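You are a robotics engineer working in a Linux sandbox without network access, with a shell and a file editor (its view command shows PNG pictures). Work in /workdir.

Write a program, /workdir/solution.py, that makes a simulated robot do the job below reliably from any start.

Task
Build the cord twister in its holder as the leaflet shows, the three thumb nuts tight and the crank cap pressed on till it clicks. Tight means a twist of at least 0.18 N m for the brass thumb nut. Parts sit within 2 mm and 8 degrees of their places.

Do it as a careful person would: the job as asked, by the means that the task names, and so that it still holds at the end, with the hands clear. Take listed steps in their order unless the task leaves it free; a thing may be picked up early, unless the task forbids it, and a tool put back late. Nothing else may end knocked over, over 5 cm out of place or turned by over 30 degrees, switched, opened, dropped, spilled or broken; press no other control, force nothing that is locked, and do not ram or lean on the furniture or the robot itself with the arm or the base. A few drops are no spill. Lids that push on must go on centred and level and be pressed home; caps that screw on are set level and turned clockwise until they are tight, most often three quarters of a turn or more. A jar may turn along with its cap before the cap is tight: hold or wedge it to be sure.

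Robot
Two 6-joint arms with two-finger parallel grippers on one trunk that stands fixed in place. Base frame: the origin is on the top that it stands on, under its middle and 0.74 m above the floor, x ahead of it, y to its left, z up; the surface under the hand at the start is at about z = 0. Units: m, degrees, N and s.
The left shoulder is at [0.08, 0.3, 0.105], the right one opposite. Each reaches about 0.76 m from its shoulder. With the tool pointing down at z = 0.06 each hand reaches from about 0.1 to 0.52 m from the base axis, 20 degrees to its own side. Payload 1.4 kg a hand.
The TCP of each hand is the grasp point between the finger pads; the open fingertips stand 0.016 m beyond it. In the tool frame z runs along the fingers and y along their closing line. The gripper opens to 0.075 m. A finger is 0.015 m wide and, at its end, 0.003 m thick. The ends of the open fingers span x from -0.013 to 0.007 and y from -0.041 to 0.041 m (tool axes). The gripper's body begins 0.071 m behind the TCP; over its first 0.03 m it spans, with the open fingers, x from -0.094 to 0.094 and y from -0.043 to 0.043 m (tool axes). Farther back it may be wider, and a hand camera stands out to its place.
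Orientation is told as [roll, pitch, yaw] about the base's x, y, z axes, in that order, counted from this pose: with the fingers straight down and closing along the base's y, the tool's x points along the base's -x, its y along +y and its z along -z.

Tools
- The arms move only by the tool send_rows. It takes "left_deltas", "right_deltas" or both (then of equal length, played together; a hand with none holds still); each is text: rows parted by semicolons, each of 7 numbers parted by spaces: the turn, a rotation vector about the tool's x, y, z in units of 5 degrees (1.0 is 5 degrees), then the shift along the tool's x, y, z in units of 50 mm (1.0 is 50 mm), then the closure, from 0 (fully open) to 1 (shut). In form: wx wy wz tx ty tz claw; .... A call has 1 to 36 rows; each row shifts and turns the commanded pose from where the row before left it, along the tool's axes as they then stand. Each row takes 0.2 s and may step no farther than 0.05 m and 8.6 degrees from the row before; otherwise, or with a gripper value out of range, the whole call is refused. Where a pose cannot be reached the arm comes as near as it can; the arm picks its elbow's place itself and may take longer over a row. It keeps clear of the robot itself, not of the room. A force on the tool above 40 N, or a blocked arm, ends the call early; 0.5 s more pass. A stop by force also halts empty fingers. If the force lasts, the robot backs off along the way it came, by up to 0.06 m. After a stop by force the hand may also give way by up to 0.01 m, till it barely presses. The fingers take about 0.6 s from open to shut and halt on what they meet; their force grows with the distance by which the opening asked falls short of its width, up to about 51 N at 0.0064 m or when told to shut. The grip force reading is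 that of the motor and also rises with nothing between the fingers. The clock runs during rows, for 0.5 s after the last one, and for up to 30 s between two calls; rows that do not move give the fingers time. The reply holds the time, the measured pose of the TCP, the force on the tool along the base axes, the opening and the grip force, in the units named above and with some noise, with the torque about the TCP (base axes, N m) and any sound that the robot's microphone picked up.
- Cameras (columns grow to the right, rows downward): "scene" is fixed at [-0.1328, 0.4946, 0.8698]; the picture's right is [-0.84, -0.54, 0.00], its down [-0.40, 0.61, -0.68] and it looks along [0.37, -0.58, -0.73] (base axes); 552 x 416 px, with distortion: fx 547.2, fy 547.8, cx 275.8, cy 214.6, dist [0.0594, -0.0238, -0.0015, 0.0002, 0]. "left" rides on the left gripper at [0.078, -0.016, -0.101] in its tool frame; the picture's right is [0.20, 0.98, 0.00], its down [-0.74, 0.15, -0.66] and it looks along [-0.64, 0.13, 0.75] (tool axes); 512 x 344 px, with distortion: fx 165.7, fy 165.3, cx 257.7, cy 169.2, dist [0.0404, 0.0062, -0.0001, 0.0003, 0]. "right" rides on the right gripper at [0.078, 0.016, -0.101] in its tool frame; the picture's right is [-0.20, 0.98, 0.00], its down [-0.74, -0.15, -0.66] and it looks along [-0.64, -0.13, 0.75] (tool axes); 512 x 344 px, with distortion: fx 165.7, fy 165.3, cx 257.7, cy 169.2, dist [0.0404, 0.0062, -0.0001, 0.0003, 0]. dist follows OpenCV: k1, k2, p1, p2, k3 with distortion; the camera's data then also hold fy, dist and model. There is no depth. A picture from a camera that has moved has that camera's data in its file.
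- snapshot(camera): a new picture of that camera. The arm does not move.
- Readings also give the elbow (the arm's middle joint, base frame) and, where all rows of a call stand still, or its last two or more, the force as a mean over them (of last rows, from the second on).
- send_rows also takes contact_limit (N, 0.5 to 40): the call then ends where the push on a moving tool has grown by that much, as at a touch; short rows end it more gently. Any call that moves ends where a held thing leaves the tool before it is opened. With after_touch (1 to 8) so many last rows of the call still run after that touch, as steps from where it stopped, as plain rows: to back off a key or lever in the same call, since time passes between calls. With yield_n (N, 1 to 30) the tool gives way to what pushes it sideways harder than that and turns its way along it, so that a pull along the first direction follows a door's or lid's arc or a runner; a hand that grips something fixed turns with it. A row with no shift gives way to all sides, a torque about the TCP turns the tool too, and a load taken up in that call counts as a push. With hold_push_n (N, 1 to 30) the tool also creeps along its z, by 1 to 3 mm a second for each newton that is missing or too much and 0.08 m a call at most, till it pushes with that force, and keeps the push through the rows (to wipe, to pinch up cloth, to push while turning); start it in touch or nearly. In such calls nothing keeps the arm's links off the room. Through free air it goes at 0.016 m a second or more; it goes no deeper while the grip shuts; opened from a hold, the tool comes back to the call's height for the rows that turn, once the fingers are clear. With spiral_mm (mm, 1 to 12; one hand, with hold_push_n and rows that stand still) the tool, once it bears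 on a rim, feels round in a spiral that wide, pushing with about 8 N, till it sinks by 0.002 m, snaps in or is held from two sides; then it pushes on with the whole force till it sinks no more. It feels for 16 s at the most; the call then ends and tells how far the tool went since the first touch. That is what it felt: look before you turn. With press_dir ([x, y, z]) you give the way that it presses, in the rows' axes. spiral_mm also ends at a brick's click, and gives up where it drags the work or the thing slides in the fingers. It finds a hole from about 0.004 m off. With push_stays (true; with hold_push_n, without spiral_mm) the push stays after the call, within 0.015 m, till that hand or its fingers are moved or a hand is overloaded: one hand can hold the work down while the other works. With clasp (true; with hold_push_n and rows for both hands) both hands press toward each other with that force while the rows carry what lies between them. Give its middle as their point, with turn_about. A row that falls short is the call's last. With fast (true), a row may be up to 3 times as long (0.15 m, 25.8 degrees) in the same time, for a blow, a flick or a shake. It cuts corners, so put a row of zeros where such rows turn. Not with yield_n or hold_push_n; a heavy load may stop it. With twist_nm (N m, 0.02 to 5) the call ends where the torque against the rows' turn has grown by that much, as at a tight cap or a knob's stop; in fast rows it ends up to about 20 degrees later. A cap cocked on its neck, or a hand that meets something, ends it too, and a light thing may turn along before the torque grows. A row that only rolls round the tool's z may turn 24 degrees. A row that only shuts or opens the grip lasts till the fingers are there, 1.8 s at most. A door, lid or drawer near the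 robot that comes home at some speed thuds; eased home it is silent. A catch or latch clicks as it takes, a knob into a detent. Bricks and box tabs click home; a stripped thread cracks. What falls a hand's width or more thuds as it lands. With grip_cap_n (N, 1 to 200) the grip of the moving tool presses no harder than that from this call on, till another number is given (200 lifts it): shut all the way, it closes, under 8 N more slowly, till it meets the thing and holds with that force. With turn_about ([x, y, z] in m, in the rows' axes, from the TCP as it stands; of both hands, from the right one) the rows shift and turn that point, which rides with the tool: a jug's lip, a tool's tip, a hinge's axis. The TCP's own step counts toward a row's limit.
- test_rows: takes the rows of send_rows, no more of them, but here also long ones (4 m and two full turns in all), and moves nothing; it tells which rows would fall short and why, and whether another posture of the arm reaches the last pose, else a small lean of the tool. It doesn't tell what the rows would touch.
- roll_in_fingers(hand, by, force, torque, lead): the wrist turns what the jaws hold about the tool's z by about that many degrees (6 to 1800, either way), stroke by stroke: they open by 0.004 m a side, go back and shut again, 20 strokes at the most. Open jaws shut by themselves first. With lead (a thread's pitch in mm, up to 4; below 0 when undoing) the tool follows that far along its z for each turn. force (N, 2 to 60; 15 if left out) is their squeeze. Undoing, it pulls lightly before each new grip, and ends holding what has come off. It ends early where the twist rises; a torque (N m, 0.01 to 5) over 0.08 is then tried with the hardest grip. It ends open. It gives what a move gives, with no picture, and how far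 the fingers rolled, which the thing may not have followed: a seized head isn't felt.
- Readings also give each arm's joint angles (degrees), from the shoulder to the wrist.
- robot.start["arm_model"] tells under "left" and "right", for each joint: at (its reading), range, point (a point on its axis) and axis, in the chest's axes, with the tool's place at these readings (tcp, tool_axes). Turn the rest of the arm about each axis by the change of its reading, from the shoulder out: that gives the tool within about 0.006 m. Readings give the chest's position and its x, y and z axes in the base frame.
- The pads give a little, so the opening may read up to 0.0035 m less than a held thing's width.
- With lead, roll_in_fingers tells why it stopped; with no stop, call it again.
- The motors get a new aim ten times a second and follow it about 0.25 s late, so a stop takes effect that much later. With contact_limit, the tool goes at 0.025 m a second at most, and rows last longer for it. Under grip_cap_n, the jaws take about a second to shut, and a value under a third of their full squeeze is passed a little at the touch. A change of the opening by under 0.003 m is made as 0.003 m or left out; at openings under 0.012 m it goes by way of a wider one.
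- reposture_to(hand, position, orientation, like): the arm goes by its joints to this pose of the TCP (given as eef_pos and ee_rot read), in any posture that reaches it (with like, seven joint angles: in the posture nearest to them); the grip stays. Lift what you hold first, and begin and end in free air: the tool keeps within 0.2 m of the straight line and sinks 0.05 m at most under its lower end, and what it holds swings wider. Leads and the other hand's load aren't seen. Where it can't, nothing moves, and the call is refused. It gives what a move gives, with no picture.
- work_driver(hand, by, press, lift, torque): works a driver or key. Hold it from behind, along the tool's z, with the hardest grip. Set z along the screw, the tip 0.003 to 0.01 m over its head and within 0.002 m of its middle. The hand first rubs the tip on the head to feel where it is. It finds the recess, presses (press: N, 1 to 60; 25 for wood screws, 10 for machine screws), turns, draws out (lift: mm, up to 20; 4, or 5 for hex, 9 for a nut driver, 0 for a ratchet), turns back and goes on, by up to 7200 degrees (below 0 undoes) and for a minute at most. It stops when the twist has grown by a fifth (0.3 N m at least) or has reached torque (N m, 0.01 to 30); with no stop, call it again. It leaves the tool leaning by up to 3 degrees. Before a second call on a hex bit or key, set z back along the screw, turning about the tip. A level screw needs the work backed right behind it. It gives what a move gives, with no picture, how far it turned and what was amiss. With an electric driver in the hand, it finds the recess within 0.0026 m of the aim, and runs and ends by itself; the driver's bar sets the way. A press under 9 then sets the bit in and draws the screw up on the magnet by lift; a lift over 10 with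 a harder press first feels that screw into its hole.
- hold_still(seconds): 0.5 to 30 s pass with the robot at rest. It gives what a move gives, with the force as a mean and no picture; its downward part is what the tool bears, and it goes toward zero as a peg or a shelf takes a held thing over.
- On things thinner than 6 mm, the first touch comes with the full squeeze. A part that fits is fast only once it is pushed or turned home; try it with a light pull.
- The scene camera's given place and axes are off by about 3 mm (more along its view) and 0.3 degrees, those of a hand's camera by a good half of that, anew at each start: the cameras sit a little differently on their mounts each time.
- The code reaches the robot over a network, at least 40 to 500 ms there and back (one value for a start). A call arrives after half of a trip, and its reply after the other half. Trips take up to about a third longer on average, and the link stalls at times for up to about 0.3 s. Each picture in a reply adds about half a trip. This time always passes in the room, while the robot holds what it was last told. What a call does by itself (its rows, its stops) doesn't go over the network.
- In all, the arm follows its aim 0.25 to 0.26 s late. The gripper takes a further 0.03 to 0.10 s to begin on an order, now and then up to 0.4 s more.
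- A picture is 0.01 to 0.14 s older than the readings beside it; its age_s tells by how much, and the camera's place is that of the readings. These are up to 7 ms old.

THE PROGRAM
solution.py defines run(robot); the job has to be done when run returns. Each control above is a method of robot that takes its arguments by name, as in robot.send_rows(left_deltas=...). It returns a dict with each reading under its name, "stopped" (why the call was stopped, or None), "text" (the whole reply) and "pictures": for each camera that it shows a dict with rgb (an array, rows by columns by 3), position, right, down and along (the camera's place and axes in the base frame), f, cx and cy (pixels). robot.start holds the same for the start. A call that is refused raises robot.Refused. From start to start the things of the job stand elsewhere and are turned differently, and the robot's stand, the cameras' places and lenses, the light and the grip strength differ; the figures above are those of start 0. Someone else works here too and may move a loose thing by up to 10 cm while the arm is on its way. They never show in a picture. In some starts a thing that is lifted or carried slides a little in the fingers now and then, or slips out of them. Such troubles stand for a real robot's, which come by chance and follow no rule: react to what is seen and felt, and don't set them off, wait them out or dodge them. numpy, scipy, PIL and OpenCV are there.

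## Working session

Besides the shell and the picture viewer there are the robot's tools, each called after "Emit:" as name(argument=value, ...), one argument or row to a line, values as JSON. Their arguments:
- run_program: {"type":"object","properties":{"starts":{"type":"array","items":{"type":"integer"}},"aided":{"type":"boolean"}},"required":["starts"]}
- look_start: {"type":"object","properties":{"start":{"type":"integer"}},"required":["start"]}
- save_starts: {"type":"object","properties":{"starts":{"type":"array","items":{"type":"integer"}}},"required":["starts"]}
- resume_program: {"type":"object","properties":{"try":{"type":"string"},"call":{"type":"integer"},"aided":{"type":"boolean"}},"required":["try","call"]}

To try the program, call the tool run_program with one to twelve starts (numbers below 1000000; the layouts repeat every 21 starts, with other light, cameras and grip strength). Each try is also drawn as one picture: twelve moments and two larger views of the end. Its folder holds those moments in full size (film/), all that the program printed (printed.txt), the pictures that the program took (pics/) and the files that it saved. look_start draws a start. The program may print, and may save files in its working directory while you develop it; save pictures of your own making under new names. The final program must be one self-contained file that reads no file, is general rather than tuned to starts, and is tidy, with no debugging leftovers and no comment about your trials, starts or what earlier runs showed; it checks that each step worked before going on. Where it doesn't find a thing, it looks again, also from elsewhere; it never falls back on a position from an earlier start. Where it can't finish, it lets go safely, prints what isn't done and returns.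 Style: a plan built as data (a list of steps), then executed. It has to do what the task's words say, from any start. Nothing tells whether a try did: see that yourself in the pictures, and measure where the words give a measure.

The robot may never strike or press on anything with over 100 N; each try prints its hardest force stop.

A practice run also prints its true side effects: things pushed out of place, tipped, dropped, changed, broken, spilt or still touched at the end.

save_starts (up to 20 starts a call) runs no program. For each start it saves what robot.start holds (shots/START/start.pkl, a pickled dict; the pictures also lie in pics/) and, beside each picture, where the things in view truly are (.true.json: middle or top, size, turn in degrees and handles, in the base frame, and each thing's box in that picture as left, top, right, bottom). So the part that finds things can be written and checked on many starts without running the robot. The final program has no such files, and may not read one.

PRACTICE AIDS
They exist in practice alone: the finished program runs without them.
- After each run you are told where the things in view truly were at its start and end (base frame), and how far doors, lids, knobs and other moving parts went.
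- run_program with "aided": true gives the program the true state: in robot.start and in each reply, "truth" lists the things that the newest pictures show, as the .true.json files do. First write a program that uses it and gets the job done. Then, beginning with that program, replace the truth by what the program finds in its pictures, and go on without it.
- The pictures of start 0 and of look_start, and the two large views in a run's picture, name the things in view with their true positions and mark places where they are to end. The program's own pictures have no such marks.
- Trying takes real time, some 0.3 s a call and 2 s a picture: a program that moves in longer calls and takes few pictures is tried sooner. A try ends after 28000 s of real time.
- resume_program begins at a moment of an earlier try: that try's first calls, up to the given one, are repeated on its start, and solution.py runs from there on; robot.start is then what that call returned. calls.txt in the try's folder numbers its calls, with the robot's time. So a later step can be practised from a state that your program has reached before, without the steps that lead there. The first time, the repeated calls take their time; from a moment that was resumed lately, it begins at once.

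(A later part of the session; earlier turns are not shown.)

View /workdir/tmp/a204.png

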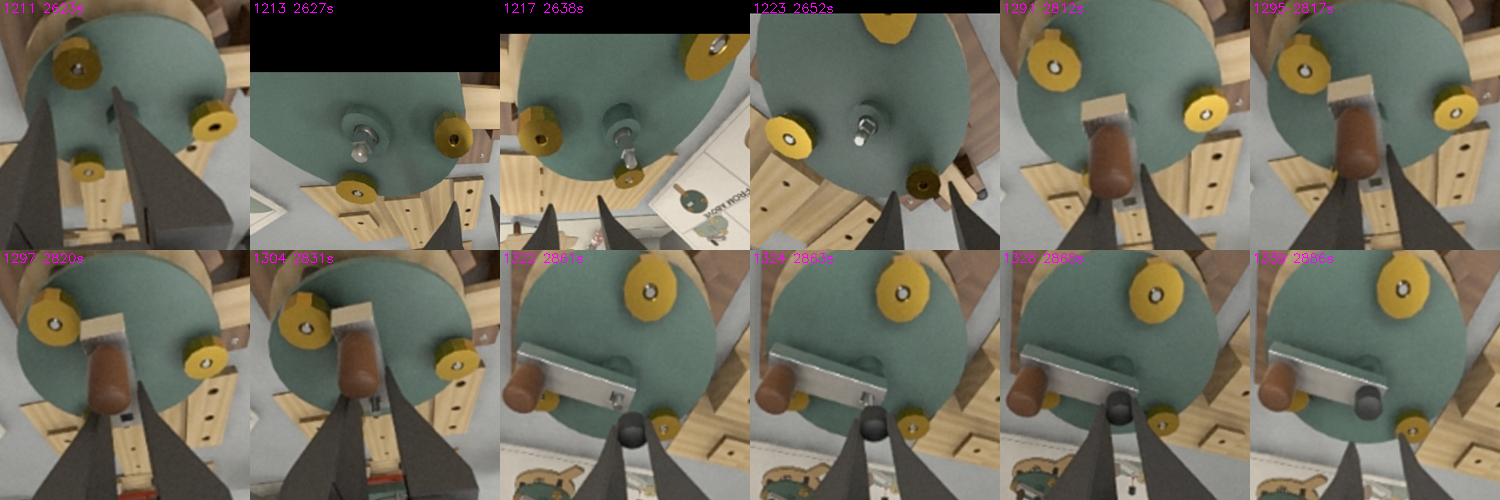

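View /workdir/tmp/a.png

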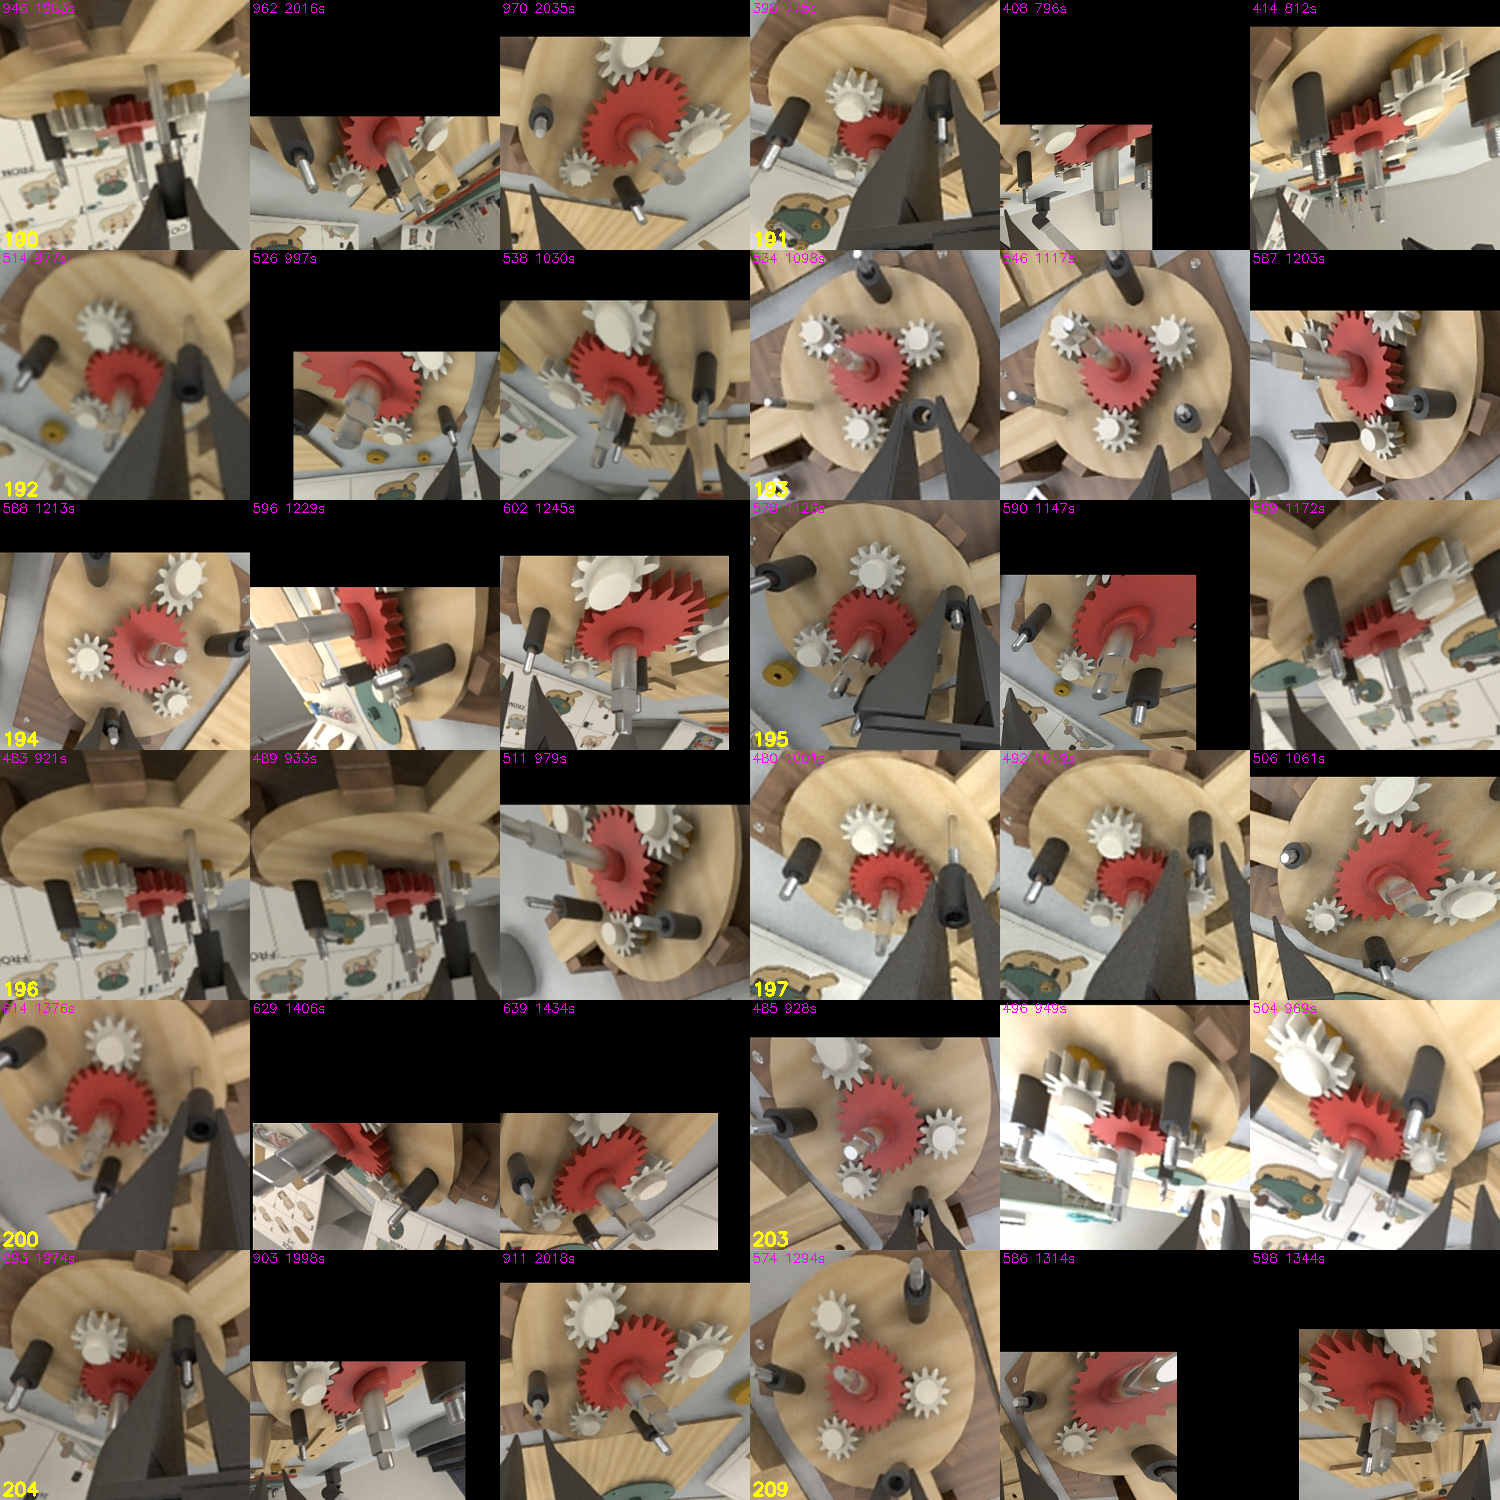

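```bash
cd /workdir && python3 -m py_compile solution.py && wc -l solution.py && grep -nE "open\(|pickle|imwrite|\.save\(|truth|np\.load" solution.py | head; echo ---; grep -nE "click" solution.py | head -20; echo ---; for d in runs/053_start*; do cmp -s $d/solution.py solution.py && s=same || s=DIFF; echo "$d $s clicks=$(grep -ci click $d/calls.txt) :: $(tr '\n' '|' < $d/printed.txt)"; done
```

```text
2841 solution.py
---
714:        self.random, self.clicked, self.balked = np.random.default_rng(1), False, None
731:        self.clicked |= bool(re.search("heard.*(snap|click)", reply.get("text", "")))
2066:        self.part.seated = self.arm.clicked = False
2246:        if arm.held and self.kind is CAP and arm.clicked:
2344:    def click_on(self, seat):
2349:            if not self.arm.clicked:
2353:            if self.arm.clicked:
2355:        raise Stuck("the cap did not click")
2626:        return kind is not CAP or any(arm.clicked for arm in self.arms)
2797:CAP_SEAT = Seat(CAP, (0, 0), 122, 9, Handling.click_on)
---
runs/053_start190 same clicks=0 :: bush 1: a brass bush did not find its seat|pinion 3: a pinion spindle did not find its seat|pinion 3: a pinion spindle was not seen in its seat|cover: the fingers missed a gear cover|thumb nut 2 on its stud: a brass thumb nut was not seen in its seat|The cord twister is built.|
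runs/053_start191 same clicks=0 :: The cord twister is built.|
runs/053_start192 same clicks=0 :: thumb nut 1 on its stud: a brass thumb nut was not seen where it had been|The cord twister is built.|
runs/053_start193 same clicks=0 :: crank: no clear way for the right arm|The cord twister is built.|
runs/053_start194 same clicks=0 :: clear the holder: a brass thumb nut was not seen where it had been|The cord twister is built.|
runs/053_start195 same clicks=0 :: The cord twister is built.|
runs/053_start196 same clicks=0 :: The cord twister is built.|
runs/053_start197 same clicks=0 :: The cord twister is built.|
runs/053_start200 same clicks=0 :: bush 3: a brass bush was not seen where it had been|The cord twister is built.|
runs/053_start203 same clicks=0 :: thumb nut 3 on its stud: a brass thumb nut did not find its seat|The cord twister is built.|
runs/053_start204 same clicks=0 :: pinion 1: a pinion spindle stuck 25 mm over its seat|pinion 2: a pinion spindle stuck 27 mm over its seat|pinion 3: a pinion spindle did not find its seat|The cord twister is built.|
runs/053_start209 same clicks=0 :: The cord twister is built.|
```

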